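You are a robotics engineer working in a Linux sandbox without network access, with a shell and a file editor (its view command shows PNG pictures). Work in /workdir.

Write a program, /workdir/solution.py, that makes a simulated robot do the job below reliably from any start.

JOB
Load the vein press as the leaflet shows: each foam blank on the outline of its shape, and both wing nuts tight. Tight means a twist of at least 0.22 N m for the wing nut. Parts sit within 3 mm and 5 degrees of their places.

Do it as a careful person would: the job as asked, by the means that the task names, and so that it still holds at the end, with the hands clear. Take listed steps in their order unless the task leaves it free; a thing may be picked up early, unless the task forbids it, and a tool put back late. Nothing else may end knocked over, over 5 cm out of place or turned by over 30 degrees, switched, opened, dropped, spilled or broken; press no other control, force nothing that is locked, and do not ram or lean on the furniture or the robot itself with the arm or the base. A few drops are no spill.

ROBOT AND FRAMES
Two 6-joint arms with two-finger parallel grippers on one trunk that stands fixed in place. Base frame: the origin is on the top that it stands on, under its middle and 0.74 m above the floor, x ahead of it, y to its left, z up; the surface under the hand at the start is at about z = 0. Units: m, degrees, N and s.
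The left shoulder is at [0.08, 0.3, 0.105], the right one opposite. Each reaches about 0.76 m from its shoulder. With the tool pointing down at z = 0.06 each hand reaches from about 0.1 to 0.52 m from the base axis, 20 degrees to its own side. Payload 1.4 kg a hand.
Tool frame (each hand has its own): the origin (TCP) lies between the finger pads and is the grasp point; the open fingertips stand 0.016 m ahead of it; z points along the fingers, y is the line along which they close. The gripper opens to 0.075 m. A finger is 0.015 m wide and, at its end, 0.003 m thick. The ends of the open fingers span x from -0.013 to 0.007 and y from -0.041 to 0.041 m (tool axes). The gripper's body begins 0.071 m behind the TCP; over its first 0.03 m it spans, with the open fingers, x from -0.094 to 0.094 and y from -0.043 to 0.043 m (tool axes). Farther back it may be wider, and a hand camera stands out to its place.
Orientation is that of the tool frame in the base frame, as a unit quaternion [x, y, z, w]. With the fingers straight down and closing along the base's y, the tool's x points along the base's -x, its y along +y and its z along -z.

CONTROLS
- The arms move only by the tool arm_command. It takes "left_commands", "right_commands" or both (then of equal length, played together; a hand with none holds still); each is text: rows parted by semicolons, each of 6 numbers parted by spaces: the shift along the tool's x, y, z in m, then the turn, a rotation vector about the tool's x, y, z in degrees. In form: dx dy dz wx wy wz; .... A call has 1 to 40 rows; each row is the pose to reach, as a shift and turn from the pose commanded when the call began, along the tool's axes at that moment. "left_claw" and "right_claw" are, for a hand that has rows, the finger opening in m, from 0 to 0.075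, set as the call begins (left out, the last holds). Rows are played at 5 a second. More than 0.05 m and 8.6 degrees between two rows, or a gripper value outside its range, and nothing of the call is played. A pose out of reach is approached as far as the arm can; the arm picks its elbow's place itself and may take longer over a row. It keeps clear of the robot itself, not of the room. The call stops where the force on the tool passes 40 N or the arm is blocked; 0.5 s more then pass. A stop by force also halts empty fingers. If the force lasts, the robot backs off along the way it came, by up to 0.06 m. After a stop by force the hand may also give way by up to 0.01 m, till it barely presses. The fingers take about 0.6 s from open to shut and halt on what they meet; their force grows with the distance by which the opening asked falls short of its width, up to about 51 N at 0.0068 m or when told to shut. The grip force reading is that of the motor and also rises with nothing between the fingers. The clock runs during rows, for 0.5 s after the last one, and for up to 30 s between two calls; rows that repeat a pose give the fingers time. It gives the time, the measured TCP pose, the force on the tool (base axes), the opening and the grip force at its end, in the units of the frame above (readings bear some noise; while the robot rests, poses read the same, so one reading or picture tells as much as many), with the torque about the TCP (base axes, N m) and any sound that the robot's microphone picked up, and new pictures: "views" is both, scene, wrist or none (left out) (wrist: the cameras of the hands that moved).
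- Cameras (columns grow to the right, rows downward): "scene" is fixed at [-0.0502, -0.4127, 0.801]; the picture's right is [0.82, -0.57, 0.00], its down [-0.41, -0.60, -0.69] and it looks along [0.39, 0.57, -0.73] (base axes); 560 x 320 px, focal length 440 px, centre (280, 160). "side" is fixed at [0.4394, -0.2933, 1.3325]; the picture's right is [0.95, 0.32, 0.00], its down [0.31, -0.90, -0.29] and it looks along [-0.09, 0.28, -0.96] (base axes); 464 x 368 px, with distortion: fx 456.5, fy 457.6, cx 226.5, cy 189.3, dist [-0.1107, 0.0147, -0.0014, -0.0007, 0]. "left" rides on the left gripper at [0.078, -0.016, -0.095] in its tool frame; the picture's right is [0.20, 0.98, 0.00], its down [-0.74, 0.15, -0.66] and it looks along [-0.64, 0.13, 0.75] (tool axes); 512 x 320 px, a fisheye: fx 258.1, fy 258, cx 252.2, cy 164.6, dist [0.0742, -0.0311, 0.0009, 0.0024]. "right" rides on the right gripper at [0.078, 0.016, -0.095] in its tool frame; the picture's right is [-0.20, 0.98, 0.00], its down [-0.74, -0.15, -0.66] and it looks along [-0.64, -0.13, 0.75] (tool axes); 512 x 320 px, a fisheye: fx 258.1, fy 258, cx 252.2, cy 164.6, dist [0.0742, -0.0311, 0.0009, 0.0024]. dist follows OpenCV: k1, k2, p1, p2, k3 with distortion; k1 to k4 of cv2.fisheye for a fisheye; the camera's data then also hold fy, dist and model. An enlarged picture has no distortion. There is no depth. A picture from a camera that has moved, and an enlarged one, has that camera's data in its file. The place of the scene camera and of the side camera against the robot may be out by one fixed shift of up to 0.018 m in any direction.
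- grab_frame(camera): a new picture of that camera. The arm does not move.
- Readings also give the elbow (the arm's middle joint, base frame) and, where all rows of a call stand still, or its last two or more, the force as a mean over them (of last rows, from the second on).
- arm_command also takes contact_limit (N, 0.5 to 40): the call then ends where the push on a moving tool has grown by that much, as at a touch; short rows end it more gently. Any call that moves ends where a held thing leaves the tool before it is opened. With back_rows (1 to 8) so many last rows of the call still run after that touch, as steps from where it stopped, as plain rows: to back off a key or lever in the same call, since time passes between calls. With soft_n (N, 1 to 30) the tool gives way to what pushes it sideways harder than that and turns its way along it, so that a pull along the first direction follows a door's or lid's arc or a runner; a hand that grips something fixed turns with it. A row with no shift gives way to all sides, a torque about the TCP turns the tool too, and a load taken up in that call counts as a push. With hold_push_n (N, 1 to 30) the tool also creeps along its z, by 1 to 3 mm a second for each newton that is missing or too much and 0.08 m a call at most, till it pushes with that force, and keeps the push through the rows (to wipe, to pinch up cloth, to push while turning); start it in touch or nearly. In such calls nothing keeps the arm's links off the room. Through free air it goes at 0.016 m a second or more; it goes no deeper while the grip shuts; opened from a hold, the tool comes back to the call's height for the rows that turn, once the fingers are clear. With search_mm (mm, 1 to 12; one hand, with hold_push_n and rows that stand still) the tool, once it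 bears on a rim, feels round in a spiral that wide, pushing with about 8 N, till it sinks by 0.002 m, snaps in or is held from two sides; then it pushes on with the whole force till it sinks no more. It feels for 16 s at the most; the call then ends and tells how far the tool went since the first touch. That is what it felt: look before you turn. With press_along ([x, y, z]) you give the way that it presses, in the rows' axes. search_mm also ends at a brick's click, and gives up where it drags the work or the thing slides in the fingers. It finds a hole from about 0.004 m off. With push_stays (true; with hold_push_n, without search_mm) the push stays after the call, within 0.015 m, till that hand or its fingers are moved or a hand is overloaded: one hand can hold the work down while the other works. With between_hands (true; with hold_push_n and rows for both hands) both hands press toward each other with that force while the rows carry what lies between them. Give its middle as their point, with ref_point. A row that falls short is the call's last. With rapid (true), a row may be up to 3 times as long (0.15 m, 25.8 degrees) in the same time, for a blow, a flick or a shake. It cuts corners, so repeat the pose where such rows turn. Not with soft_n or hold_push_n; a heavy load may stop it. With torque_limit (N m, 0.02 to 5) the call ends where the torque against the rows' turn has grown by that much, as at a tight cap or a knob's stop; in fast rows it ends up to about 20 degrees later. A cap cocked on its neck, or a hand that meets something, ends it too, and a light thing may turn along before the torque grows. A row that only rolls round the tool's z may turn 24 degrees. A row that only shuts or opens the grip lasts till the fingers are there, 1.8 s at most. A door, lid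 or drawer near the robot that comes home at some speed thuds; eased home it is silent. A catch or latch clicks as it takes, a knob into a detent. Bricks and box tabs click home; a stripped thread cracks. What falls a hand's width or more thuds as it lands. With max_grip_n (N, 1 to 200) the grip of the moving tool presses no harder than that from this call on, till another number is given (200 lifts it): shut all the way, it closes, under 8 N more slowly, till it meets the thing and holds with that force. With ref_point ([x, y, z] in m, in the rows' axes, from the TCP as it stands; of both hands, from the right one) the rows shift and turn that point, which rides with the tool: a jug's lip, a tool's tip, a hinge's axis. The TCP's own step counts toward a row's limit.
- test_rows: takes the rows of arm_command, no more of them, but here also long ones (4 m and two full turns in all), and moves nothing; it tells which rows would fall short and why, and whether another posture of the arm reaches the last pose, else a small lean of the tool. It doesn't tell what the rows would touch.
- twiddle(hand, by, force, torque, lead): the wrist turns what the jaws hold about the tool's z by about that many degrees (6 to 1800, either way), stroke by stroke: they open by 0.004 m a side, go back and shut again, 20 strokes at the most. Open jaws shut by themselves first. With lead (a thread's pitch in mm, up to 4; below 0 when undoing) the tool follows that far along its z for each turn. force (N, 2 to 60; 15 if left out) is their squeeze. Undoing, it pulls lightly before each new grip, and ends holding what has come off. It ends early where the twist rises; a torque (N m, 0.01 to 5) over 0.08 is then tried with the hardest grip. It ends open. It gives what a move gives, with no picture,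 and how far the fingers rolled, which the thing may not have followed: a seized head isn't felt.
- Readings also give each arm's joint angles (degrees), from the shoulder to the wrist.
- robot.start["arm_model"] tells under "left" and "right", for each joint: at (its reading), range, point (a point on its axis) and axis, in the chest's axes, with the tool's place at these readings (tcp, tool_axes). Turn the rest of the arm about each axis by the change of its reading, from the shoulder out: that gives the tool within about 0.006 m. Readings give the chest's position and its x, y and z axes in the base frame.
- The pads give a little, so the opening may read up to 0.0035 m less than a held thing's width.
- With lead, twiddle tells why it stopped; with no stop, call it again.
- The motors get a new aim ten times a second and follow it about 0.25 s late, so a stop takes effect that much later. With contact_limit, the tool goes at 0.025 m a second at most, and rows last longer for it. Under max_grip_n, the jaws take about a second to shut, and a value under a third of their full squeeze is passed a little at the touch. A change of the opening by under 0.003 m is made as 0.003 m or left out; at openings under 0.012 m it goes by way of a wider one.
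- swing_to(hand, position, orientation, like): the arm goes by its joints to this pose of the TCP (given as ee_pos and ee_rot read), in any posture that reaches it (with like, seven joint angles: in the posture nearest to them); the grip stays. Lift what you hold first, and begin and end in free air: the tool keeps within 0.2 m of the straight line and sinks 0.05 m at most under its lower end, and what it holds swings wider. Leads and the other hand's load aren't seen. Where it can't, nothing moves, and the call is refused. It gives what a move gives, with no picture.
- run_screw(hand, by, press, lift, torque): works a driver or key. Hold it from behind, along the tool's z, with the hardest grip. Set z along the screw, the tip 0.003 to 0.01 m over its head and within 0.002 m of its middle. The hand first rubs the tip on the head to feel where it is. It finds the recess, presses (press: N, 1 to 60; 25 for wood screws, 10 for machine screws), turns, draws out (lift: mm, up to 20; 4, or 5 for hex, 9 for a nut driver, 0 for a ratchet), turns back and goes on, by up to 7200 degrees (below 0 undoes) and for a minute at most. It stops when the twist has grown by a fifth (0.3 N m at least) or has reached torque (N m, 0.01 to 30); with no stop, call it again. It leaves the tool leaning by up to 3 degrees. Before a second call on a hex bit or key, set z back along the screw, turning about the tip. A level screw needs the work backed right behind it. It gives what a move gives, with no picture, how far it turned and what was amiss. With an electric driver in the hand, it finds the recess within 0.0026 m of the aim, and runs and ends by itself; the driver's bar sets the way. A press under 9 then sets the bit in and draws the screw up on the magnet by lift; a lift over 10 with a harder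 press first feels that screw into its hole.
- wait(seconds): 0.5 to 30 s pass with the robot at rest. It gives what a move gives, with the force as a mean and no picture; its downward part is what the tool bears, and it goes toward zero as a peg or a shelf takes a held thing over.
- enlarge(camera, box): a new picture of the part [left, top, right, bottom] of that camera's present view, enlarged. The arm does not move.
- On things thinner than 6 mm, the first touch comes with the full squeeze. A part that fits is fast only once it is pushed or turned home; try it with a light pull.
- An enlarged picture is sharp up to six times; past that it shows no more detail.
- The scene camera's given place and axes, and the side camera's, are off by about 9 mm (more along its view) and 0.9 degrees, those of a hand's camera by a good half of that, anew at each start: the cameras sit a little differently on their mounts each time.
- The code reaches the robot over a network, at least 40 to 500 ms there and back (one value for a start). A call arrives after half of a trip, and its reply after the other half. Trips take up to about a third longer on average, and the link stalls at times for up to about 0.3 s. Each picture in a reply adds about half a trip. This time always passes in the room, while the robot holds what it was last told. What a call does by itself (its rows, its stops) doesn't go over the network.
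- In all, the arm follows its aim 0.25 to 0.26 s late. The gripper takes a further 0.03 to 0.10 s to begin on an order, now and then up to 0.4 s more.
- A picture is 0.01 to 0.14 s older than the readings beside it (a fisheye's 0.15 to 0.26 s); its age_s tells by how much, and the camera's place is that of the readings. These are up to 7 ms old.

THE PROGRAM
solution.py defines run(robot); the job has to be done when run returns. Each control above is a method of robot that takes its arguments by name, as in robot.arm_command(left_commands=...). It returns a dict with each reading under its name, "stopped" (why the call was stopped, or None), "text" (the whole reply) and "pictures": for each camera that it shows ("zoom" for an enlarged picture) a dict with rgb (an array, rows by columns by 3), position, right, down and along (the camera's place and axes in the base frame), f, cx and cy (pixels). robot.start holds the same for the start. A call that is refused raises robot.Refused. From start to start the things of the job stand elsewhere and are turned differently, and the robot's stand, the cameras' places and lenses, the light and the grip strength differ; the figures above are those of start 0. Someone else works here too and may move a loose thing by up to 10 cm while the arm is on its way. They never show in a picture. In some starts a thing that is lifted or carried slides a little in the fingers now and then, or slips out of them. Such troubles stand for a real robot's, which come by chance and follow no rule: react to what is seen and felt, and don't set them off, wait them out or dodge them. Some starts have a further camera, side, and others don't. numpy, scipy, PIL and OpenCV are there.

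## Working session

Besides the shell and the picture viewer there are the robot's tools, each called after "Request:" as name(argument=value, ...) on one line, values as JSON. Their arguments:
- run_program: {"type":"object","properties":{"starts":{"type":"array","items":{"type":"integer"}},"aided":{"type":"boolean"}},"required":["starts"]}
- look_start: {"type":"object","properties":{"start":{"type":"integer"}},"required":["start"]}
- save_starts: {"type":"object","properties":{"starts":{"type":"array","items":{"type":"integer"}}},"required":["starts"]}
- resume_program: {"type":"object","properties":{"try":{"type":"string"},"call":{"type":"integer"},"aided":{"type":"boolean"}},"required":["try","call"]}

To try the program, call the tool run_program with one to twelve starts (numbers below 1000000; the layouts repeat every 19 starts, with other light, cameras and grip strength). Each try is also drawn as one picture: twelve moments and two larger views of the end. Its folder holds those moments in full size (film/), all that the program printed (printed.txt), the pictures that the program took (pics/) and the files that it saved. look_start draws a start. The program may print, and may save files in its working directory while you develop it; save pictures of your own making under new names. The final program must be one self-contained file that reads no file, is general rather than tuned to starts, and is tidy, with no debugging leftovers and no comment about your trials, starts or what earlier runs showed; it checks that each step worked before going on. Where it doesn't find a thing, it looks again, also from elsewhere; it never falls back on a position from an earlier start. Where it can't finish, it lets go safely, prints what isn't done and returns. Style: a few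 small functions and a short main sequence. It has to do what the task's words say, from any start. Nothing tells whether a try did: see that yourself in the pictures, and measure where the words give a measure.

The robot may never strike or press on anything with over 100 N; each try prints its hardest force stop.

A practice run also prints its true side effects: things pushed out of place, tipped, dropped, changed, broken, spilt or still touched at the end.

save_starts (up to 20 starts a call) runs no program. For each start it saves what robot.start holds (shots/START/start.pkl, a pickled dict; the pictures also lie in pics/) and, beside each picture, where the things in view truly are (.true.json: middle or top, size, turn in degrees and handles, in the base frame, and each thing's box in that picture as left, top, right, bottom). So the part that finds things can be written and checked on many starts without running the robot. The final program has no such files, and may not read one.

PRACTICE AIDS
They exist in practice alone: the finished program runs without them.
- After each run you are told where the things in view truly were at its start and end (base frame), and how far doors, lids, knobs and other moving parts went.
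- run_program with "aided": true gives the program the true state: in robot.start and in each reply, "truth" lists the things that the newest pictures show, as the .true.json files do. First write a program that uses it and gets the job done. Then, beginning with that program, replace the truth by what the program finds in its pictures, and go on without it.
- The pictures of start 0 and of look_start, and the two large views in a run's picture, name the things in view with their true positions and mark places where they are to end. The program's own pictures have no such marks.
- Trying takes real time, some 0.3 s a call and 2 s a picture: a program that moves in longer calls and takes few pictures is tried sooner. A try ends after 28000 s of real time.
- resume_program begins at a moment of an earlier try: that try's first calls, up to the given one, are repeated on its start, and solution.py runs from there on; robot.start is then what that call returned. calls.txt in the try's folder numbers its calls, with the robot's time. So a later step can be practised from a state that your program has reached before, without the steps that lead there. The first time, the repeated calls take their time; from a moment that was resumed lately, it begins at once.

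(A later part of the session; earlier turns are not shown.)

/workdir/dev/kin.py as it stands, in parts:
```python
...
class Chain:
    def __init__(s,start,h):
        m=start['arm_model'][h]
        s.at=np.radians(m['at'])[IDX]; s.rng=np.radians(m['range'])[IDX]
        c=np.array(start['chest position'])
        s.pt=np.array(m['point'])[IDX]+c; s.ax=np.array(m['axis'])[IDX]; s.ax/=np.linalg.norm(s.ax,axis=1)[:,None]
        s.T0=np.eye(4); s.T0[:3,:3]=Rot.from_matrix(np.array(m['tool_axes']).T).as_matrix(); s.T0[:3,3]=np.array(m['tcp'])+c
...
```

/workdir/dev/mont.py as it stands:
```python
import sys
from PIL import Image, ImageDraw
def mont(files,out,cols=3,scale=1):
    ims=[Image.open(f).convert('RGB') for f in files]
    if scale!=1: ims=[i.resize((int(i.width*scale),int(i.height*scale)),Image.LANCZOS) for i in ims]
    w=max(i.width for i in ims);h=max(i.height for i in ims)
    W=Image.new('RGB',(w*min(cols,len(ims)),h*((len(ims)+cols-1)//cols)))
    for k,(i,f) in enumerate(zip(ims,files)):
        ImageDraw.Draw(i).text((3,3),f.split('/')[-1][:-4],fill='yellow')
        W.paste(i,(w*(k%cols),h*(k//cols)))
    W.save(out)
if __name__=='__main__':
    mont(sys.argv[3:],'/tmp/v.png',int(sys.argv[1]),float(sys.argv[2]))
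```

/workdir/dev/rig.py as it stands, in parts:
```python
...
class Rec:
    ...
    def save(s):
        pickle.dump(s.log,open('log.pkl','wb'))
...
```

Request:
run_program(starts=[0,9], aided=true)

```text
start 0: the program ran to its end; ended at 144 s after 92 calls; force stops 0; side effects: none; picture: runs/004_start0/film.png
truly, at the start (base frame, m): press base middle [0.33, 0.1, 0.056], turned -90.0 degrees; teal mould middle [0.355, 0.315, 0.016], turned -90.0 degrees; foam leaf blank middle [0.363, -0.071, 0.019], turned -90.0 degrees; cream mould middle [0.45, 0.315, 0.016], turned -90.0 degrees; foam petal blank middle [0.275, -0.07, 0.019], turned -90.0 degrees; blue mould middle [0.216, 0.399, 0.016], turned 117.0 degrees; clamp bar middle [0.455, 0.1, 0.016], turned -90.0 degrees; thick washer middle [0.418, -0.064, 0.014], turned -152.0 degrees; thick washer middle [0.43, -0.016, 0.014], turned -139.0 degrees; wing nut middle [0.351, -0.188, 0.018], turned 83.0 degrees; wing nut middle [0.192, 0.04, 0.008], turned 115.0 degrees; red plug middle [0.376, -0.409, 0.007], turned -90.0 degrees; red plug middle [0.376, -0.481, 0.007], turned -90.0 degrees; press work board middle [0.35, 0.1, 0.009], turned -90.0 degrees; red lead middle [0.267, -0.445, 0.003]; vein press leaflet middle [0.605, 0.137, 0.133], turned -90.0 degrees
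truly, at the end (base frame, m): press base middle [0.33, 0.1, 0.056], turned -90.0 degrees; teal mould middle [0.355, 0.315, 0.016], turned -90.0 degrees; foam leaf blank middle [0.363, -0.071, 0.019], turned -90.0 degrees; cream mould middle [0.45, 0.315, 0.016], turned -90.0 degrees; foam petal blank middle [0.275, -0.07, 0.019], turned -90.0 degrees; blue mould middle [0.216, 0.399, 0.016], turned 117.0 degrees; clamp bar middle [0.455, 0.1, 0.016], turned -90.0 degrees; thick washer middle [0.418, -0.064, 0.014], turned -152.0 degrees; thick washer middle [0.43, -0.016, 0.014], turned -139.0 degrees; wing nut middle [0.351, -0.188, 0.018], turned 83.0 degrees; wing nut middle [0.192, 0.04, 0.008], turned 115.0 degrees; red plug middle [0.376, -0.409, 0.007], turned -90.0 degrees; press work board middle [0.35, 0.1, 0.009], turned -90.0 degrees; red plug middle [0.376, -0.481, 0.007], turned -90.0 degrees; red lead middle [0.267, -0.445, 0.003]; white plug middle [0.376, -0.558, 0.007], turned -90.0 degrees
1.1] 0.075 []
right t 101.2 err [-0.81 -0.93 -0.67] [-0.29 -1.05  0.54] None [34.4, 25.6, 0.0, 79.1, 68.2, 43.9, 51.7] [-3.4, -0.9, -1.2] 0.075 []
right t 104.9 err [-1.69  0.54 -2.59] [-0.22  0.99 -0.3 ] None [60.8, 14.1, 0.0, 86.6, 69.0, 105.7, 13.7] [1.2, 3.7, 1.4] 0.075 []
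right t 107.8 err [-0.63 -1.8   0.66] [-0.23 -0.69 -0.48] None [30.4, 24.1, 0.0, 69.1, 79.4, 59.2, -13.7] [-3.8, -1.2, -1.5] 0.075 []
right t 111.7 err [-1.26 -1.5  -0.76] [ 0.01  1.14 -0.3 ] None [56.3, 29.6, 0.0, 63.2, 71.9, 87.6, -61.9] [1.2, 1.7, 0.7] 0.075 []
right t 114.8 err [ 1.07  5.2  -3.28] [0.08 0.36 0.71] None [52.6, 14.8, 0.0, 83.7, 71.1, 90.8, -14.0] [2.0, 2.3, 1.4] 0.075 []
right t 118.1 err [-1.7  -2.35  2.6 ] [ 0.06  0.74 -0.28] None [68.0, 21.7, 0.0, 73.4, 74.6, 108.3, -67.1] [0.6, -0.8, 0.1] 0.075 []
right t 120.7 err [ 14.14  39.24 -20.39] [-18.13 -22.64  63.11] None [58.0, 27.7, 0.0, 57.9, 87.2, 93.6, -26.4] [0.6, 2.6, 1.3] 0.075 ['right hand out of reach, approached as far as the arm canrow 8 (row 8: joint 4 at its end (1 is at the shoulder); short by 0.005 m and 8.0 degrees)']
right t 122.6 err [45.23 38.43 28.72] [-24.59 -54.84  79.66] None [57.4, 27.8, 0.0, 57.9, 87.3, 92.9, -25.4] [0.6, 2.0, 1.1] 0.075 ['right hand out of reach, approached as far as the arm canrow 1 (row 1: joint 4 at its end (1 is at the shoulder); short by 0.008 m and 6.0 degrees)']
right t 125.2 err [-92.07 -39.76 -63.77] [-23.92 -52.78  79.24] None [82.7, 19.6, 0.0, 92.3, 56.6, 109.1, -34.0] [0.0, 2.3, 1.1] 0.075 []
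right t 128.4 err [-50.75  89.65  33.38] [-23.94 -53.27  79.77] None [79.9, -1.8, 0.0, 112.8, 29.2, 123.6, -99.0] [-0.2, 2.4, 0.3] 0.075 []
right t 130.6 err [ 11.21 -30.37 -28.4 ] [-24.1  -53.3   80.33] None [83.1, -16.9, 0.0, 139.6, 16.4, 127.2, -95.6] [-0.1, 2.4, 1.0] 0.075 []
right t 132.9 err [-18.56  18.67 -37.43] [ -2.06 -25.    39.71] None [82.3, -23.1, 0.0, 147.3, 5.8, 127.2, -117.2] [-1.6, 3.9, 0.4] 0.075 ['right hand out of reach, approached as far as the arm canrow 3 (row 3: joint 6 at its end (1 is at the shoulder); short by 0.005 m and 6.0 degrees)']
right t 136.4 err [  6.42   1.48 -45.71] [ -2.02 -25.9   40.08] None [76.6, -11.4, 0.0, 125.4, 35.5, 115.9, -40.6] [-0.5, -2.4, -1.1] 0.075 []
right t 139.4 err [-56.16  83.6    6.2 ] [ -1.53 -26.16  39.4 ] None [63.7, 22.7, 0.0, 75.5, 62.4, 90.7, -94.6] [-1.8, -3.0, -1.9] 0.075 []
right t 143.6 err [181.1 114.2  33.4] [ -2.19 -25.52  40.15] None [6.0, 4.4, 0.0, 88.1, 50.1, 77.9, -32.1] [-3.0, -0.6, -1.7] 0.075 []

start 9: the program ran to its end; ended at 184 s after 92 calls; force stops 0; side effects: none; picture: runs/004_start9/film.png
truly, at the start (base frame, m): press base middle [0.33, 0.1, 0.056], turned -90.0 degrees; teal mould middle [0.355, 0.315, 0.016], turned -90.0 degrees; foam leaf blank middle [0.363, -0.071, 0.019], turned -90.0 degrees; cream mould middle [0.45, 0.315, 0.016], turned -90.0 degrees; foam petal blank middle [0.275, -0.07, 0.019], turned -90.0 degrees; blue mould middle [0.191, 0.184, 0.015], turned -65.0 degrees; clamp bar middle [0.455, 0.1, 0.016], turned -90.0 degrees; thick washer middle [0.402, 0.054, 0.014], turned 15.0 degrees; thick washer middle [0.477, -0.088, 0.014], turned 1.0 degrees; wing nut middle [0.189, -0.176, 0.008], turned 15.0 degrees; wing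 nut middle [0.435, -0.178, 0.018], turned 145.0 degrees; red plug middle [0.376, -0.409, 0.007], turned -90.0 degrees; red plug middle [0.376, -0.481, 0.007], turned -90.0 degrees; press work board middle [0.35, 0.1, 0.009], turned -90.0 degrees; red lead middle [0.267, -0.445, 0.003]; vein press leaflet middle [0.611, 0.101, 0.133], turned -88.0 degrees
truly, at the end (base frame, m): press base middle [0.33, 0.1, 0.056], turned -90.0 degrees; teal mould middle [0.355, 0.315, 0.016], turned -90.0 degrees; foam leaf blank middle [0.363, -0.071, 0.019], turned -90.0 degrees; cream mould middle [0.45, 0.315, 0.016], turned -90.0 degrees; foam petal blank middle [0.275, -0.07, 0.019], turned -90.0 degrees; blue mould middle [0.191, 0.184, 0.015], turned -65.0 degrees; clamp bar middle [0.455, 0.1, 0.016], turned -90.0 degrees; thick washer middle [0.402, 0.054, 0.014], turned 15.0 degrees; thick washer middle [0.477, -0.088, 0.014], turned 1.0 degrees; wing nut middle [0.189, -0.176, 0.008], turned 15.0 degrees; wing nut middle [0.435, -0.178, 0.018], turned 145.0 degrees; red lead middle [0.267, -0.445, 0.003]; red plug middle [0.376, -0.409, 0.007], turned -90.0 degrees; red plug middle [0.376, -0.481, 0.007], turned -90.0 degrees; white plug middle [0.376, -0.558, 0.007], turned -90.0 degrees; press work board middle [0.35, 0.1, 0.009], turned -90.0 degrees
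ht t 109.0 err [-1.94 -0.76  5.1 ] [ 0.93  0.22 -0.3 ] None [59.5, 25.4, 0.0, 66.3, 78.9, 98.3, -54.4] [-1.4, -0.5, 0.2] 0.075 []
right t 113.1 err [-0.2  -0.26 -4.49] [-0.6   0.8  -0.48] None [68.1, 15.0, 0.0, 89.4, 63.0, 120.2, -71.1] [0.9, 1.6, 1.4] 0.075 []
right t 116.2 err [ 0.68  0.88 -3.15] [-0.85  0.61  0.11] None [80.6, 6.2, 0.0, 111.8, 44.8, 134.8, -44.8] [0.6, 2.0, 0.8] 0.075 []
right t 121.9 err [ 0.23  0.07 -3.3 ] [-0.97 -0.19  0.53] None [51.4, 12.0, 0.0, 90.7, 57.6, 70.6, 35.0] [1.6, 1.9, -0.2] 0.075 []
right t 125.6 err [-2.21 -0.63 -0.17] [-0.18 -1.31  0.55] None [34.6, 25.1, 0.0, 79.7, 67.7, 44.0, 52.0] [-3.0, -0.5, -1.8] 0.075 []
right t 130.1 err [-0.19  0.44 -2.59] [-0.24  0.84 -0.57] None [60.7, 14.3, 0.0, 86.5, 69.0, 105.9, 13.8] [1.9, 2.8, 1.0] 0.075 []
right t 133.7 err [-1.83 -0.8   0.86] [-0.15 -0.92 -0.44] None [30.6, 23.9, 0.0, 69.3, 79.3, 59.3, -13.6] [-3.9, -1.7, -1.7] 0.075 []
right t 138.2 err [-0.36 -0.6  -5.46] [-0.51  0.93 -0.46] None [56.5, 30.1, 0.0, 63.5, 71.5, 88.2, -61.7] [2.2, 3.0, 0.5] 0.075 []
right t 142.1 err [-1.33  3.3  -2.78] [-0.15  0.48  0.96] None [52.7, 14.2, 0.0, 84.3, 71.2, 90.8, -14.1] [1.5, 2.1, 1.3] 0.075 []
right t 146.2 err [-1.   -2.45  3.  ] [ 0.58  0.42 -0.45] None [68.0, 21.3, 0.0, 73.9, 73.9, 108.5, -66.9] [0.1, 0.4, 1.1] 0.075 []
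right t 151.7 err [ 0.34  0.24 -2.89] [-1.    0.03  0.73] None [40.0, 12.6, 0.0, 76.9, 78.8, 72.7, 22.6] [2.1, 2.2, 3.1] 0.075 []
right t 155.8 err [-0.27  0.33 -2.68] [-0.98 -0.27  0.57] None [29.7, 4.8, 0.0, 110.6, 54.8, 44.3, 38.7] [3.1, 0.5, 0.9] 0.075 []
right t 159.1 err [-0.17 -0.26  3.03] [ 0.78  0.33 -0.59] None [49.4, 33.8, 0.0, 58.6, 70.5, 63.0, 26.0] [-4.6, -3.2, -2.7] 0.075 []
right t 163.1 err [-0.35 -0.15 -3.92] [-0.26  1.03 -0.69] None [51.0, 20.2, 0.0, 72.3, 76.7, 91.3, -22.7] [1.8, 1.8, 0.8] 0.075 []
right t 166.1 err [-0.79 -0.57 -0.7 ] [0.3  0.05 0.35] None [67.1, 19.9, 0.0, 70.2, 80.4, 96.9, -5.2] [-0.3, -2.3, -1.4] 0.075 []
right t 171.0 err [-0.26  0.37 -2.33] [-0.43  0.59 -0.35] None [77.3, 0.8, 0.0, 100.1, 65.2, 124.2, -63.4] [0.0, 1.9, 1.2] 0.075 []
right t 175.2 err [-0.28 -0.02 -1.41] [-0.93 -0.44  0.49] None [66.4, 7.8, 0.0, 87.5, 74.7, 103.1, -2.1] [0.2, 1.1, 1.0] 0.075 []
right t 179.0 err [-1.46 -0.4   1.3 ] [ 0.27 -0.93 -0.26] None [45.2, 30.7, 0.0, 60.3, 79.3, 74.9, -68.4] [-2.9, -1.7, -2.0] 0.075 []
right t 184.0 err [ 1.7  0.9 -1.8] [ 0.24 -0.06  0.84] None [-15.1, -12.5, 0.0, 105.0, 73.0, 85.6, -15.5] [-0.2, 1.5, -0.7] 0.075 []
```

```bash
cd /workdir; ls runs/004_start0/pics/*.png | wc -l; ls runs/004_start0/; python3 dev/mont.py 3 1 $(ls runs/004_start0/pics/*zoom.png | head -6)
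```

```text
92
calls.txt
film
film.png
log.pkl
pics
printed.txt
solution.py
```

View /tmp/v.png

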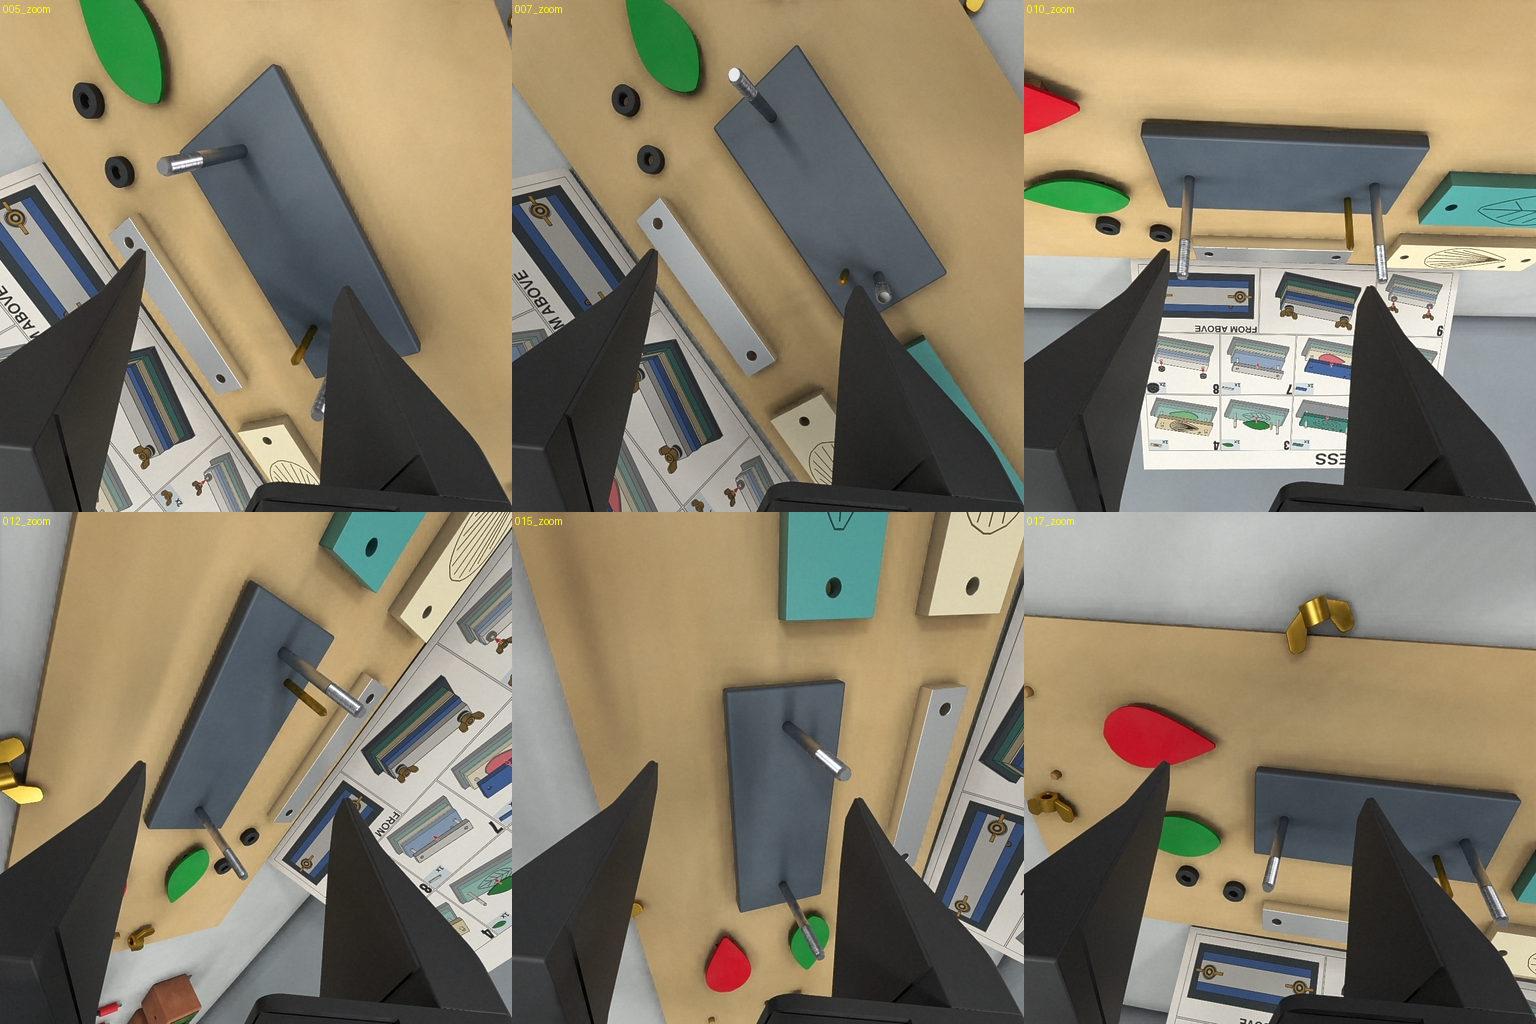

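```bash
cd /workdir; cat > dev/vis.py <<'E'
import numpy as np, cv2
from scipy.spatial.transform import Rotation as Rot
def rv(w): return cv2.Rodrigues(np.asarray(w,float))[0]
def se3(w=(0,0,0),p=(0,0,0)):
    T=np.eye(4);T[:3,:3]=rv(w);T[:3,3]=p;return T
def ap(T,P): return P@T[:3,:3].T+T[:3,3]
inv=np.linalg.inv
class View:
    def __init__(s,pic):
        s.pic=pic; s.rgb=np.ascontiguousarray(pic['rgb']); s.h,s.w=s.rgb.shape[:2]
        s.img=s.rgb.astype(np.float32)
        s.T=np.eye(4); s.T[:3,:3]=Rot.from_matrix(np.array([pic['right'],pic['down'],pic['along']]).T).as_matrix(); s.T[:3,3]=pic['position']
        s.f=np.array([pic['f'],pic.get('fy',pic['f'])]); s.c=np.array([pic['cx'],pic['cy']])-0.5
        s.model=pic.get('model'); s.k=pic.get('dist')
    def project(s,P):
        z=np.maximum(P[:,2:],1e-4)
        if s.model=='fisheye':
            r=np.hypot(P[:,:1],P[:,1:2])+1e-12; t=np.arctan2(r,P[:,2:]); k=s.k; u=np.minimum(t*t,2)
            x=P[:,:2]/r*t*(1+u*(k[0]+u*(k[1]+u*(k[2]+u*k[3]))))
        else:
            x=P[:,:2]/z
            if s.model:
                k=s.k; a,b=x[:,:1],x[:,1:]; u=np.minimum(a*a+b*b,2)
                x=x*(1+u*(k[0]+u*(k[1]+u*k[4])))+np.c_[2*k[2]*a*b+k[3]*(u+2*a*a),k[2]*(u+2*b*b)+2*k[3]*a*b]
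        return x*s.f+s.c
    def rays(s,uv):
        uv=np.asarray(uv,float).reshape(-1,1,2); K=np.array([[s.f[0],0,s.c[0]],[0,s.f[1],s.c[1]],[0,0,1]])
        if s.model=='fisheye': x=cv2.fisheye.undistortPoints(uv,K,np.array(s.k,float))
        else: x=cv2.undistortPoints(uv,K,np.array(s.k,float) if s.model else None)
        d=np.c_[x[:,0],np.ones(len(x))]; return d/np.linalg.norm(d,axis=1)[:,None]
    def at(s,uv,img=None):
        uv=uv.astype(np.float32)
        return cv2.remap(s.img if img is None else img,uv[...,0],uv[...,1],cv2.INTER_LINEAR,borderMode=cv2.BORDER_REPLICATE)
def ring(r,x=0,y=0,n=28):
    a=np.arange(n)*2*np.pi/n; return np.c_[x+r*np.cos(a),y+r*np.sin(a)]
def rect(l,w): return np.array([[l,w],[-l,w],[-l,-w],[l,-w]])/2
class Prism:
    def __init__(s,poly,z0,z1,T=np.eye(4),hole=False,foot=True,step=0.003):
        s.poly,s.z0,s.z1,s.T,s.hole,s.foot,s.step=np.asarray(poly,float),z0,z1,T,hole,foot,step
        s.d=np.roll(s.poly,-1,0)-s.poly; s.len=np.linalg.norm(s.d,axis=1); s.n=np.c_[s.d[:,1],-s.d[:,0]]/s.len[:,None]
        N=np.r_[np.c_[s.n,np.zeros(len(s.n))],[[0,0,1],[0,0,-1]]]; o=np.r_[(s.n*s.poly).sum(1),z1,-z0]
        s.N=N@T[:3,:3].T; s.o=o+s.N@T[:3,3]
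    def edges(s,eye):
        """points, tangents, kind (1 outline, 0 crease, 2 hole, 3 foot)"""
        e=ap(inv(s.T),eye); front=((e[:2]-s.poly)*s.n).sum(1)>0
        k=np.maximum(1,np.round(s.len/s.step)).astype(int); i=np.repeat(np.arange(len(k)),k)
        t=(np.arange(len(i))-np.repeat(np.cumsum(k)-k,k)+.5)/k[i]
        xy=s.poly[i]+s.d[i]*t[:,None]; tan=np.c_[s.d[i]/s.len[i,None],0*t]
        P,D,K=[np.zeros((0,3))],[np.zeros((0,3))],[np.zeros(0,int)]
        for z,seen,sg in ((s.z1,e[2]>s.z1,1),(s.z0,e[2]<s.z0,-1)):
            if s.hole: m=np.full(len(i),seen); kind=np.full(len(i),2)
            else:
                m=front[i]|seen; kind=(front[i]!=seen).astype(int)
                if sg<0 and not seen:
                    kind[:]=3; m&=s.foot
            P.append(np.c_[xy,0*t+z][m]);D.append((tan*sg*(1 if seen else -1))[m]);K.append(kind[m])
        if not s.hole:
            n=max(1,round((s.z1-s.z0)/s.step)); zs=s.z0+(np.arange(n)+.5)/n*(s.z1-s.z0)
            for j in np.flatnonzero(front!=np.roll(front,1)):
                P.append(np.c_[np.tile(s.poly[j],(n,1)),zs]);D.append(np.tile([0,0,-1. if front[j] else 1.],(n,1)));K.append(np.ones(n,int))
        return ap(s.T,np.concatenate(P)),np.concatenate(D)@s.T[:3,:3].T,np.concatenate(K)
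    def hides(s,eye,P,m=0.0003):
        if s.hole: return np.zeros(len(P),bool)
        a=s.o-m-s.N@eye; b=(P-eye)@s.N.T
        with np.errstate(divide='ignore',invalid='ignore'): t=a/b
        lo=np.where(b<0,t,0).max(1); hi=np.where(b>0,t,1).min(1)
        return (np.maximum(lo,0)<np.minimum(hi,1))
def samples(things,Tc,others=()):
    """things: list of (shape,T). returns list of (P,D,K) in object frames, visible from the camera Tc"""
    out=[]
    for shape,T in things:
        eye=ap(inv(T),Tc[:3,3]); E=[p.edges(eye) for p in shape]
        P,D,K=[np.concatenate(x) for x in zip(*E)]
        Pw=ap(T,P); ok=np.ones(len(P),bool)
        for sh2,T2 in list(things)+list(others):
            Ti=inv(T2); e2=ap(Ti,Tc[:3,3]); P2=ap(Ti,Pw)
            for p in sh2: ok&=~p.hides(e2,P2)
        out.append((P[ok],D[ok],K[ok]))
    return out
def normals(v,Pc,Dc):
    uv=v.project(Pc); t=v.project(Pc+Dc*1e-4)-uv; t/=np.linalg.norm(t,axis=1)[:,None]+1e-12
    return uv,np.c_[-t[:,1],t[:,0]],t
def profile(v,uv,n,t,R):
    o=np.arange(-R-1,R+1.01,0.5)
    g=uv[:,None]+n[:,None]*o[None,:,None]
    c=(v.at(g)+v.at(g+t[:,None])+v.at(g-t[:,None]))/3
    d=c[:,4:]-c[:,:-4]
    return o[2:-2],np.sqrt((d**2).sum(2))
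def match(v,uv,n,t,R,thr=12):
    o,g=profile(v,uv,n,t,R)
    pk=np.zeros_like(g,bool); pk[:,1:-1]=(g[:,1:-1]>=g[:,:-2])&(g[:,1:-1]>g[:,2:])
    sc=np.where(pk,np.minimum(g,60+0.2*(g-60))*np.exp(-0.5*(o/(0.6*R))**2),0); j=sc.argmax(1).clip(1,len(o)-2); i=np.arange(len(j))
    a,b,c=g[i,j-1],g[i,j],g[i,j+1]
    return o[j]+0.25*(a-c)/np.minimum(a-2*b+c,-1e-6),np.where((sc[i,j]>0)&(b>thr),b,0)
def draw(v,things,Tc,scale=2,others=()):
    im=cv2.resize(v.rgb,None,fx=scale,fy=scale,interpolation=cv2.INTER_CUBIC)
    for (sh,T),(P,D,K) in zip(things,samples(things,Tc,others)):
        Pc=ap(inv(Tc)@T,P)
        for (x,y),k,z in zip((v.project(Pc)+.5)*scale-.5,K,Pc[:,2]):
            if z>0.01 and abs(x)<1e4 and abs(y)<1e4: cv2.circle(im,(int(x*8),int(y*8)),6,[(0,255,255),(255,0,255),(255,255,0),(255,80,80)][k],-1,cv2.LINE_AA,3)
    return im
E
cat > dev/geo1.py <<'E'
import sys,pickle; sys.path.insert(0,'/workdir/dev')
from vis import *
from PIL import Image
np.set_printoptions(precision=2,suppress=True,linewidth=170)
G0=dict(bt=0.012,px=0.068,pr=0.004,kx=0.055,ky=0.02,kr=0.003,kh=0.06,hr=0.0047,khr=0.004,ph=0.094,L=.17,W=.056,H=.014,BW=.032,bl=.19,bw=.08,z0=.009)
def world(G,blue=None):
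    base=[Prism(rect(G['bl'],G['bw']),0,G['bt'])]+[Prism(ring(G['pr'],sx*G['px'],0,16),G['bt'],G['ph'],foot=False) for sx in (1,-1)]+[Prism(ring(G['kr'],-G['kx'],G['ky'],12),G['bt'],G['kh'],foot=False)]
    holes=[Prism(ring(G['hr'],sx*G['px'],0,16),0,G['H'],hole=True) for sx in (1,-1)]
    mould=[Prism(rect(G['L'],G['W']),0,G['H'])]+holes+[Prism(ring(G['khr'],-G['kx'],G['ky'],16),0,G['H'],hole=True)]
    bar=[Prism(rect(G['L'],G['BW']),0,G['H'])]+holes
    P=lambda x,y: se3((0,0,-np.pi/2),(x,y,G['z0']))
    return [(base,P(.33,.1)),(mould,P(.355,.315)),(mould,P(.45,.315)),(bar,P(.455,.1))]
def views(run):
    log=pickle.load(open(f'/workdir/runs/{run}/log.pkl','rb')); out=[]
    for i,(n,kw,r) in enumerate(log):
        if n=='enlarge':
            h=kw['camera']; pr=log[i-1][2]
            out.append((h,pr,View(pr['pictures'][h]),View(r['pictures']['zoom'])))
    return log[0][2],out
def fmask(vs):
    m=np.percentile([v.img.max(2) for v in vs],85,axis=0)<110
    return cv2.dilate(m.astype(np.uint8),np.ones((7,7)))
def meas(v,Tc,W,mask,R,kinds=(0,1,2)):
    S=samples(W,Tc); out=[]
    for k,((sh,T),(P,D,K)) in enumerate(zip(W,S)):
        M=inv(Tc)@T; Pc=ap(M,P); uv,n,t=normals(v,Pc,D@M[:3,:3].T)
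        ok=(Pc[:,2]>.02)&(uv>4).all(1)&(uv<[v.w-5,v.h-5]).all(1)&np.isin(K,kinds)
        ok[ok]&=mask[uv[ok,1].astype(int),uv[ok,0].astype(int)]==0
        if ok.sum():
            o,g=match(v,uv[ok],n[ok],t[ok],R); out.append((ap(T,P[ok]),uv[ok]+n[ok]*o[:,None],n[ok],g,K[ok],np.full(ok.sum(),k)))
    return [np.concatenate(x) for x in zip(*out)]
def coarse(v,W,mask):
    g=cv2.GaussianBlur(v.img,(0,0),1.5); gx=cv2.Sobel(g,-1,1,0)/8; gy=cv2.Sobel(g,-1,0,1)/8
    Pw,uv,n,_,K,_=meas(v,v.T,W,mask*0,1,(1,2,3)); Pc=ap(inv(v.T),Pw)
    best=[]
    for rz in np.radians(np.arange(-6,6.1,1.5)):
      for rx in np.radians(np.arange(-9,9.1,.6)):
        u=np.array([v.project(Pc@rv([rx,ry,rz]).T) for ry in np.radians(np.arange(-9,9.1,.6))])
        s=np.minimum(np.linalg.norm(v.at(u,gx)*n[:,:1]+v.at(u,gy)*n[:,1:],axis=2),14)*(1-v.at(u,mask.astype(np.float32)))
        s=s.mean(1); j=s.argmax(); best.append((s[j],rx,np.radians(-9+.6*j),rz))
    return v.T@inv(se3(max(best)[1:]))
def refine(v,Tc,W,mask,Rs=(10,8,6,4,3,3,2)):
    for R in Rs:
        Pw,uv,n,g,K,_=meas(v,Tc,W,mask,R)
        for it in range(3):
            Pc=ap(inv(Tc),Pw); u=v.project(Pc); r=((uv-u)*n).sum(1)
            Jp=np.stack([((v.project(Pc+e*1e-5)-u)*n).sum(1)/1e-5 for e in np.eye(3)],1)
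            J=np.c_[np.cross(Pc,Jp),Jp]; w=(g>0)/(1+(r/(0.25*R))**2)
            H=J.T@(J*w[:,None])+np.diag([1,1,1,1e2,1e2,1e2])*100
            d=np.linalg.solve(H,J.T@(w*r)); Tc=Tc@inv(se3(d[:3],d[3:]))
    return Tc,np.mean((g>0)&(abs(r)<1)),np.sqrt(np.diag(inv(H)))
if __name__=='__main__':
    W=world(G0); res={}
    for run in ('004_start0','004_start9'):
        st,V=views(run); res[run]=[]
        M={h:fmask([x[3] for x in V if x[0]==h]) for h in ('left','right')}
        for i,(h,r,vf,v) in enumerate(V):
            try:
                Tc=coarse(v,W,M[h]); Tc,q,sd=refine(v,Tc,W,M[h])
            except ValueError: res[run].append(None); continue
            print(run,i,h,'q %.2f'%q,(Tc[:3,3]-v.T[:3,3])*1e3,Rot.from_matrix(Tc[:3,:3]@v.T[:3,:3].T).as_rotvec(degrees=True),r[h+'_joint angles'])
            res[run].append((Tc,q))
            if i in (0,2,3,4) and run=='004_start0': Image.fromarray(draw(v,W,Tc)).save(f'/tmp/d{i}.png')
    pickle.dump(res,open('/tmp/geo1.pkl','wb'))
E
time python3 dev/geo1.py | head -50; python3 dev/mont.py 2 0.8 /tmp/d0.png /tmp/d2.png /tmp/d3.png /tmp/d4.png
```

```text
004_start0 0 left q 0.72 [-4.26  3.08 -4.72] [ 1.83 -0.86 -0.76] [25.3, -8.1, 0.0, 114.9, 49.4, 74.4, 70.9]
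004_start0 1 left q 0.87 [-0.28 -0.96 -0.74] [ 1.54 -0.05 -1.07] [9.7, 16.4, 0.0, 80.4, 80.5, 59.3, 49.6]
004_start0 2 left q 0.81 [ 0.76  4.6  -2.14] [ 2.72 -1.03 -0.92] [65.1, -9.2, 0.0, 106.0, 68.1, 119.1, 54.3]
004_start0 3 left q 0.69 [ 0.89 -0.67 -0.91] [ 2.33 -1.82 -0.82] [67.3, -8.9, 0.0, 111.6, 68.2, 120.5, -5.4]
004_start0 4 left q 0.69 [ 2.3  -5.65  3.8 ] [ 1.88 -0.55 -1.08] [48.8, -8.6, 0.0, 112.4, 69.4, 105.8, -52.1]
004_start0 5 left q 0.70 [-0.97 -1.79 -4.92] [ 2.44 -1.52 -1.03] [45.1, 13.6, 0.0, 82.6, 79.5, 77.9, 37.1]
004_start0 6 left q 0.77 [-1.56 -1.43 -4.41] [ 2.06  0.13 -0.67] [17.9, -9.3, 0.0, 116.0, 55.7, 72.4, 85.0]
004_start0 7 left q 0.72 [-0.31  3.07 -0.56] [ 1.34 -1.15 -1.04] [31.9, 15.0, 0.0, 82.4, 77.6, 79.6, 13.0]
004_start0 8 left q 0.77 [-2.26 -2.14 -0.54] [ 1.77 -0.95 -0.56] [6.3, -4.4, 0.0, 114.1, 67.7, 48.7, 2.6]
004_start0 9 left q 0.78 [ 2.47  2.72 -0.92] [ 1.42 -1.01 -1.1 ] [32.0, -25.4, 0.0, 116.3, 72.0, 86.8, -21.5]
004_start0 10 left q 0.75 [ 0.84  2.8  -1.81] [ 1.62 -1.18 -1.26] [29.4, -24.3, 0.0, 110.3, 71.4, 85.5, -20.1]
004_start0 11 left q 0.73 [ 0.23 -4.47  2.77] [ 1.36 -0.7  -0.79] [34.1, -12.4, 0.0, 107.4, 79.1, 89.4, -70.9]
004_start0 12 left q 0.77 [-2.46 -1.86 -0.4 ] [ 1.71 -0.7  -0.9 ] [3.3, -8.9, 0.0, 107.3, 78.9, 59.0, 7.0]
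004_start0 13 left q 0.74 [ 0.53  0.82 -6.15] [ 2.27 -0.67 -0.65] [46.1, -4.6, 0.0, 95.7, 74.3, 83.5, 94.0]
004_start0 14 left q 0.82 [-3.4  -1.11 -3.2 ] [ 2.06  0.34 -1.22] [23.2, -12.4, 0.0, 118.9, 54.9, 80.7, 106.2]
004_start0 15 left q 0.80 [-4.    3.15 -4.4 ] [ 1.89 -0.45 -0.89] [39.2, 5.3, 0.0, 93.6, 64.4, 94.5, 106.3]
004_start0 16 left q 0.67 [ 1.31  1.39 -3.67] [ 2.45 -1.12 -0.66] [44.0, 4.9, 0.0, 95.8, 63.7, 82.5, 35.8]
004_start0 17 left q 0.71 [ 2.96  0.92 -0.27] [ 1.6  -1.05 -1.22] [50.1, 1.7, 0.0, 98.5, 78.5, 101.9, 1.2]
004_start0 18 left q 0.70 [ 1.5   1.95 -0.12] [ 1.7  -1.35 -1.2 ] [52.5, 9.9, 0.0, 88.7, 78.5, 100.3, 5.7]
004_start0 19 left q 0.62 [ 2.6   5.93 -3.7 ] [ 0.58 -1.61 -1.88] [41.1, 2.3, 0.0, 95.8, 78.2, 86.1, -13.8]
004_start0 20 left q 0.69 [-2.32 -4.57  2.45] [ 1.33 -1.03 -1.21] [35.5, -18.0, 0.0, 116.1, 74.9, 91.8, -92.2]
004_start0 21 left q 0.82 [ 2.36  2.93 -4.11] [ 1.58 -1.25 -1.42] [33.5, -29.6, 0.0, 117.2, 71.8, 92.6, -9.5]
004_start0 22 right q 0.79 [ -5.02  10.15 -13.45] [-1.11 -2.56 -0.18] [41.6, 39.8, 0.0, 42.8, 80.6, 67.4, 73.7]
004_start0 23 right q 0.72 [-6.27  9.46 -3.52] [-0.87 -1.4  -0.57] [59.7, 41.4, 0.0, 43.9, 74.3, 87.2, 54.7]
004_start0 24 right q 0.64 [ -3.45  -2.53 -14.75] [ 0.45 -2.25  1.31] [54.2, 19.7, 0.0, 74.9, 79.7, 90.1, 27.0]
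004_start0 25 right q 0.82 [-6.27  5.46 -5.94] [-1.12 -2.59 -0.19] [59.2, 21.8, 0.0, 65.5, 79.8, 94.9, -23.1]
004_start0 26 right q 0.81 [-7.24  5.47 -5.5 ] [-1.05 -3.23 -0.01] [59.5, 25.4, 0.0, 66.0, 79.3, 98.3, -54.7]
004_start0 27 right q 0.83 [-7.44  6.64 -3.17] [-0.98 -3.52 -0.34] [68.0, 15.2, 0.0, 88.9, 63.5, 120.0, -71.0]
004_start0 28 right q 0.82 [-5.07  4.26 -6.23] [ 0.06 -3.38 -0.39] [80.8, 6.2, 0.0, 112.0, 44.7, 134.8, -44.8]
004_start0 29 right q 0.72 [ -6.63   5.39 -14.06] [-0.35 -2.58  0.36] [51.2, 12.1, 0.0, 90.7, 57.9, 70.4, 34.6]
004_start0 30 right q 0.77 [-9.71  9.57 -6.23] [-1.64 -1.73  0.33] [34.4, 25.6, 0.0, 79.1, 68.2, 43.9, 51.7]
004_start0 31 right q 0.84 [-5.77  6.9  -3.13] [-0.88 -1.75 -0.33] [60.8, 14.1, 0.0, 86.6, 69.0, 105.7, 13.7]
004_start0 32 right q 0.85 [ -6.27   7.19 -10.58] [-1.74 -2.54  0.62] [30.4, 24.1, 0.0, 69.1, 79.4, 59.2, -13.7]
004_start0 33 right q 0.85 [-4.9   4.74 -4.65] [-1.26 -2.65 -0.08] [56.3, 29.6, 0.0, 63.2, 71.9, 87.6, -61.9]
004_start0 34 right q 0.79 [-7.08  5.95 -8.78] [-1.11 -2.76  0.27] [52.6, 14.8, 0.0, 83.7, 71.1, 90.8, -14.0]
004_start0 35 right q 0.80 [-7.49  5.72 -4.17] [-0.89 -3.43 -0.13] [68.0, 21.7, 0.0, 73.4, 74.6, 108.3, -67.1]
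004_start0 36 right q 0.83 [ -3.07   5.   -10.54] [-0.81 -2.84  0.88] [58.0, 27.7, 0.0, 57.9, 87.2, 93.6, -26.4]
004_start0 37 right q 0.84 [ -2.88   4.89 -10.16] [-0.76 -2.79  0.89] [57.4, 27.8, 0.0, 57.9, 87.3, 92.9, -25.4]
004_start0 38 right q 0.88 [-6.27  2.6  -6.27] [ 0.   -2.53 -0.09] [82.7, 19.6, 0.0, 92.3, 56.6, 109.1, -34.0]
004_start0 39 right q 0.82 [-8.15  5.39  1.6 ] [-0.4  -2.55 -1.05] [79.9, -1.8, 0.0, 112.8, 29.2, 123.6, -99.0]
004_start0 40 right q 0.83 [-6.28  3.14  2.01] [-0.21 -2.6  -1.4 ] [83.1, -16.9, 0.0, 139.6, 16.4, 127.2, -95.6]
004_start0 41 right q 0.82 [-6.64  3.54  2.48] [-0.05 -2.46 -1.43] [82.3, -23.1, 0.0, 147.3, 5.8, 127.2, -117.2]
004_start0 42 right q 0.82 [-4.73  6.63 -5.99] [-0.08 -3.   -0.55] [76.6, -11.4, 0.0, 125.4, 35.5, 115.9, -40.6]
004_start0 43 right q 0.75 [-7.74  6.12 -1.67] [-1.06 -3.3  -0.13] [63.7, 22.7, 0.0, 75.5, 62.4, 90.7, -94.6]
004_start9 0 left q 0.70 [ 2.05 -1.12 -5.8 ] [ 1.66 -0.27 -4.32] [25.6, -8.1, 0.0, 115.1, 49.1, 74.8, 71.2]
004_start9 1 left q 0.84 [ -1.42  -1.04 -11.71] [-0.19 -2.21 -4.29] [9.7, 16.2, 0.0, 80.7, 80.1, 59.1, 49.8]
004_start9 2 left q 0.74 [ 3.9   1.91 -2.53] [ 3.86  0.9  -4.08] [65.4, -9.3, 0.0, 106.1, 68.1, 119.3, 54.6]
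004_start9 3 left q 0.64 [12.6  -3.28 -4.99] [ 3.91  0.92 -4.19] [67.5, -8.7, 0.0, 111.6, 68.3, 120.9, -4.9]
004_start9 4 left q 0.63 [12.27  4.23 -4.65] [ 1.04  1.98 -5.28] [48.9, -8.6, 0.0, 112.7, 68.9, 106.0, -52.0]
004_start9 5 left q 0.66 [4.87 8.19 4.38] [-0.31  1.51 -5.25] [45.3, 13.8, 0.0, 82.4, 79.8, 78.0, 37.0]Exception ignored on flushing sys.stdout:
BrokenPipeError: [Errno 32] Broken pipe

real	1m1.972s
user	1m1.297s
sys	0m0.764s
```

View /tmp/v.png

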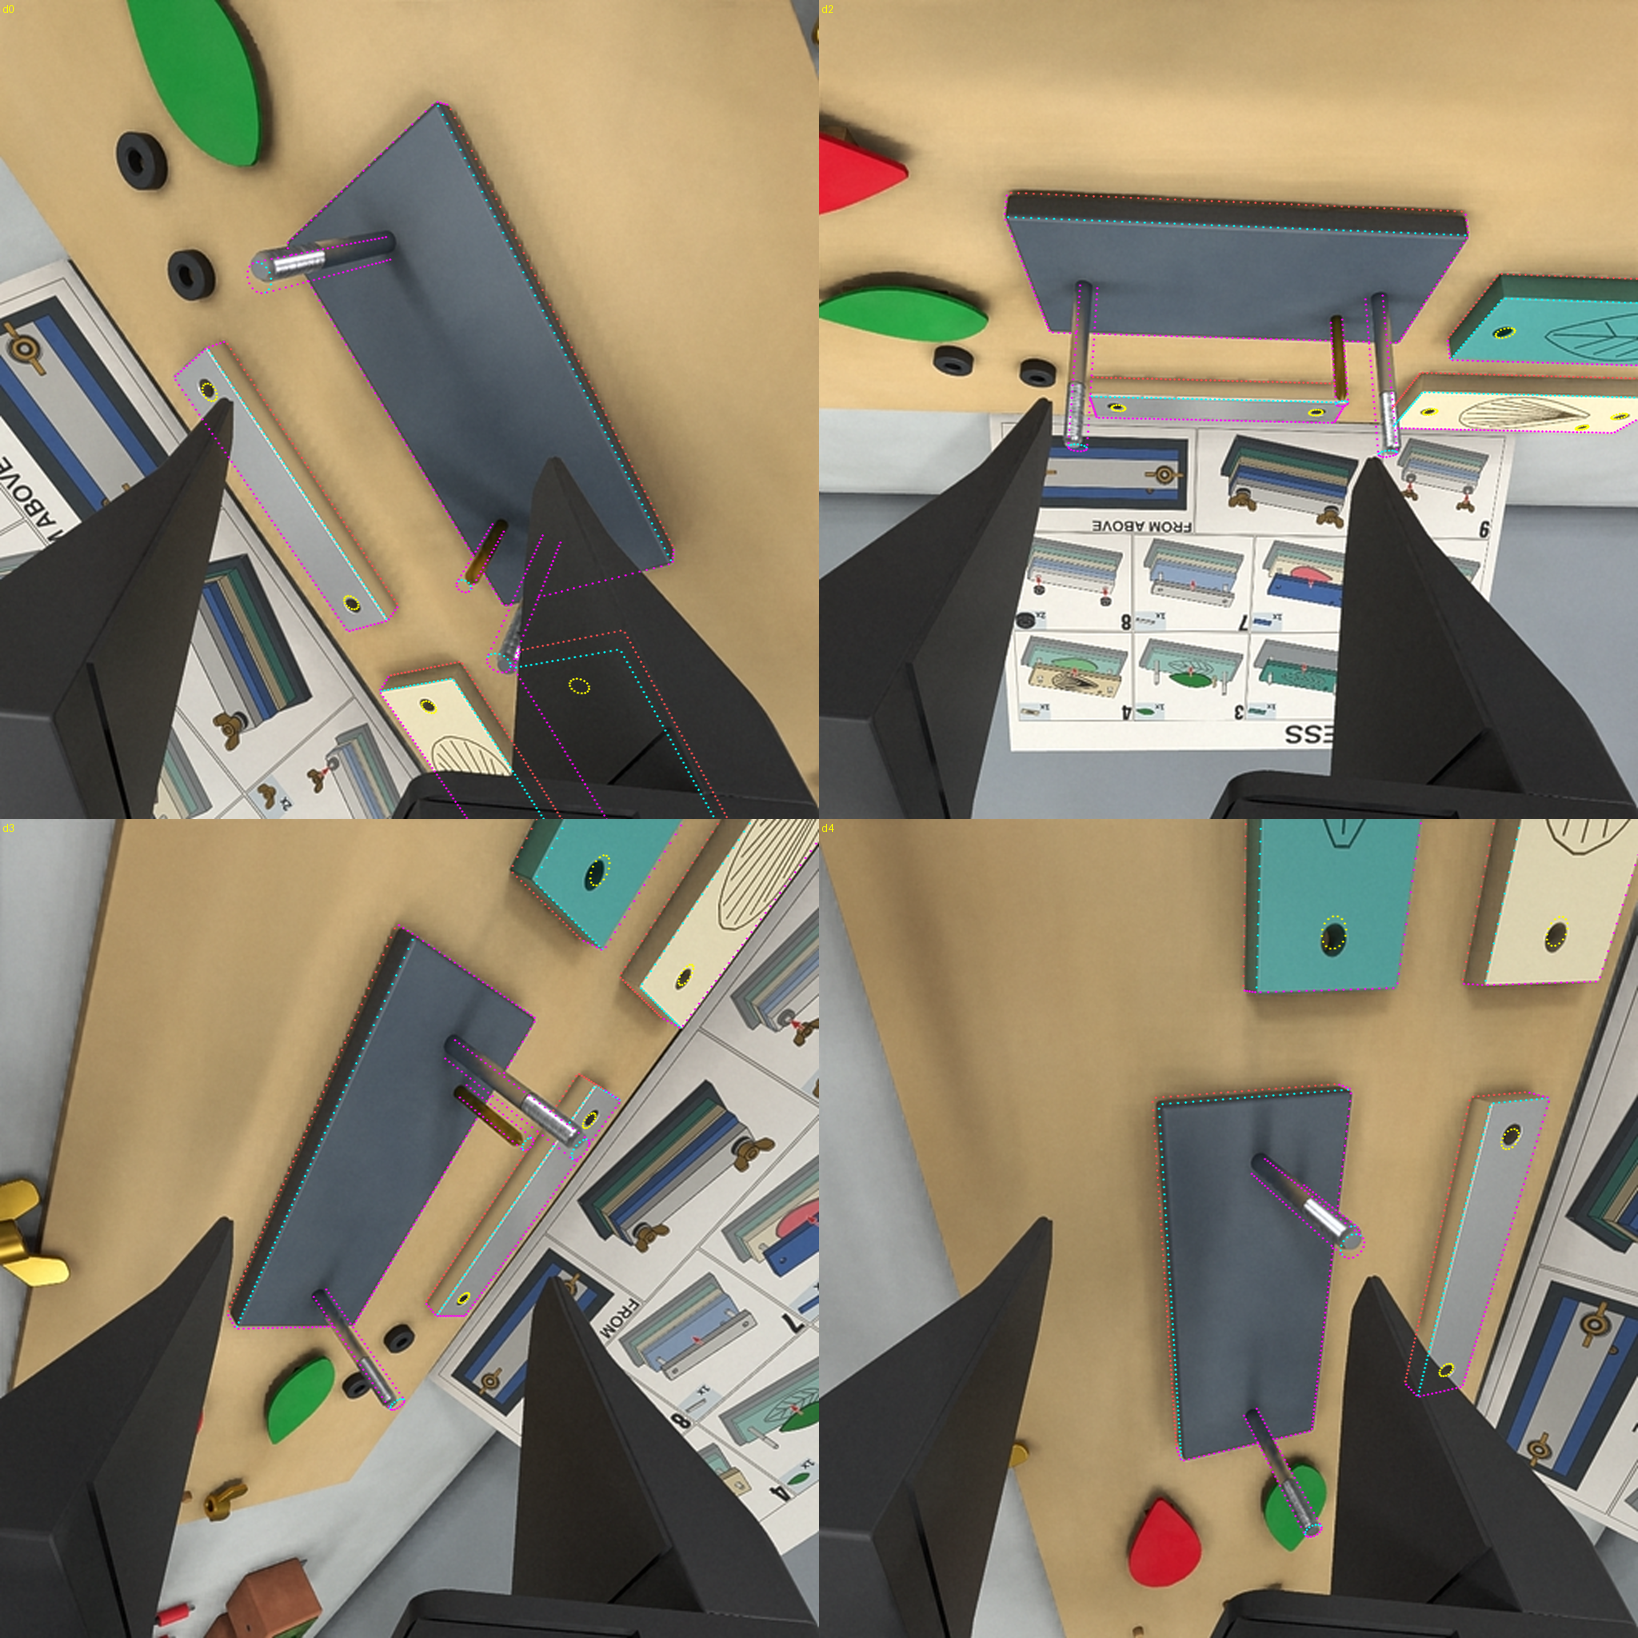

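```bash
cd /workdir; cat > dev/geo2.py <<'E'
from geo1 import *
res=pickle.load(open('/tmp/geo1.pkl','rb'))
G=dict(G0,px=.07,pr=.003,kr=.0025,hr=.0042,kx=.056,ky=.019)
D=[]
for run in ('004_start0','004_start9'):
    st,V=views(run)
    M={h:fmask([x[3] for x in V if x[0]==h]) for h in ('left','right')}
    for (h,r,vf,v),x in zip(V,res[run]):
        if x: D.append([run,h,r,vf,v,M[h],x[0]])
def score(G):
    W=world(G); s=0
    for run,h,r,vf,v,m,Tc in D[::3]:
        for (sh,T),(P,Dd,K) in zip(W,samples(W,Tc)):
            Mx=inv(Tc)@T; Pc=ap(Mx,P); uv,n,t=normals(v,Pc,Dd@Mx[:3,:3].T)
            ok=(Pc[:,2]>.02)&(uv>4).all(1)&(uv<[v.w-5,v.h-5]).all(1)
            ok[ok]&=m[uv[ok,1].astype(int),uv[ok,0].astype(int)]==0
            if ok.any():
                c=v.at((uv[ok]+n[ok]*.7)[None])-v.at((uv[ok]-n[ok]*.7)[None]); s+=(np.sqrt(np.linalg.norm(c,axis=2))-4).sum()
    return s
for it in range(3):
    W=world(G)
    for d in D: d[6],q,sd=refine(d[4],d[6],W,d[5],(6,4,3,2,2))
    for k in ('px','pr','hr','bt','kx','ky','kr','khr','kh','ph','H','W','L','BW','bl','bw'):
        xs=G[k]+np.arange(-3,4)*(0.0002 if k[-1]=='r' or it>0 else .0005)*(4 if k=='kh' else 1)
        sc=[score(dict(G,**{k:x})) for x in xs]; 
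        if k not in('W','L','BW','bl','bw','H','ph'): G[k]=xs[np.argmax(sc)]
        print(k,round(xs[np.argmax(sc)]*1e3,2),end='; ')
    print(flush=True)
W=world(G); out=[]
for i,d in enumerate(D):
    d[6],q,sd=refine(d[4],d[6],W,d[5],(4,3,2,2)); out.append((d[0],d[1],d[2][d[1]+'_joint angles'],d[2][d[1]+'_ee_pos'],d[2][d[1]+'_ee_rot'],d[4].T,d[6],q,sd,d[2][d[1]+'_ft_force'],d[2][d[1]+'_ft_torque']))
    if i in (0,2,3,4): Image.fromarray(draw(d[4],W,d[6])).save(f'/tmp/d{i}.png')
pickle.dump((G,out),open('/tmp/geo2.pkl','wb'))
E
cd dev; time python3 geo2.py; python3 mont.py 2 0.7 /tmp/d0.png /tmp/d3.png
```

```text
px 70.0; pr 3.4; hr 4.6; bt 12.0; kx 54.5; ky 18.0; kr 2.9; khr 3.6; kh 56.0; ph 92.5; H 14.0; W 56.0; L 170.0; BW 32.0; bl 190.5; bw 80.0; 
px 70.0; pr 3.6; hr 4.6; bt 12.2; kx 54.3; ky 18.0; kr 2.9; khr 3.6; kh 56.8; ph 93.4; H 14.0; W 56.0; L 169.8; BW 32.2; bl 190.0; bw 80.0; 
px 70.2; pr 3.8; hr 4.6; bt 12.4; kx 54.3; ky 18.0; kr 2.9; khr 3.6; kh 56.8; ph 93.4; H 14.0; W 56.0; L 169.8; BW 32.2; bl 189.8; bw 80.0; 
real	0m52.007s
user	0m51.592s
sys	0m0.588s
```

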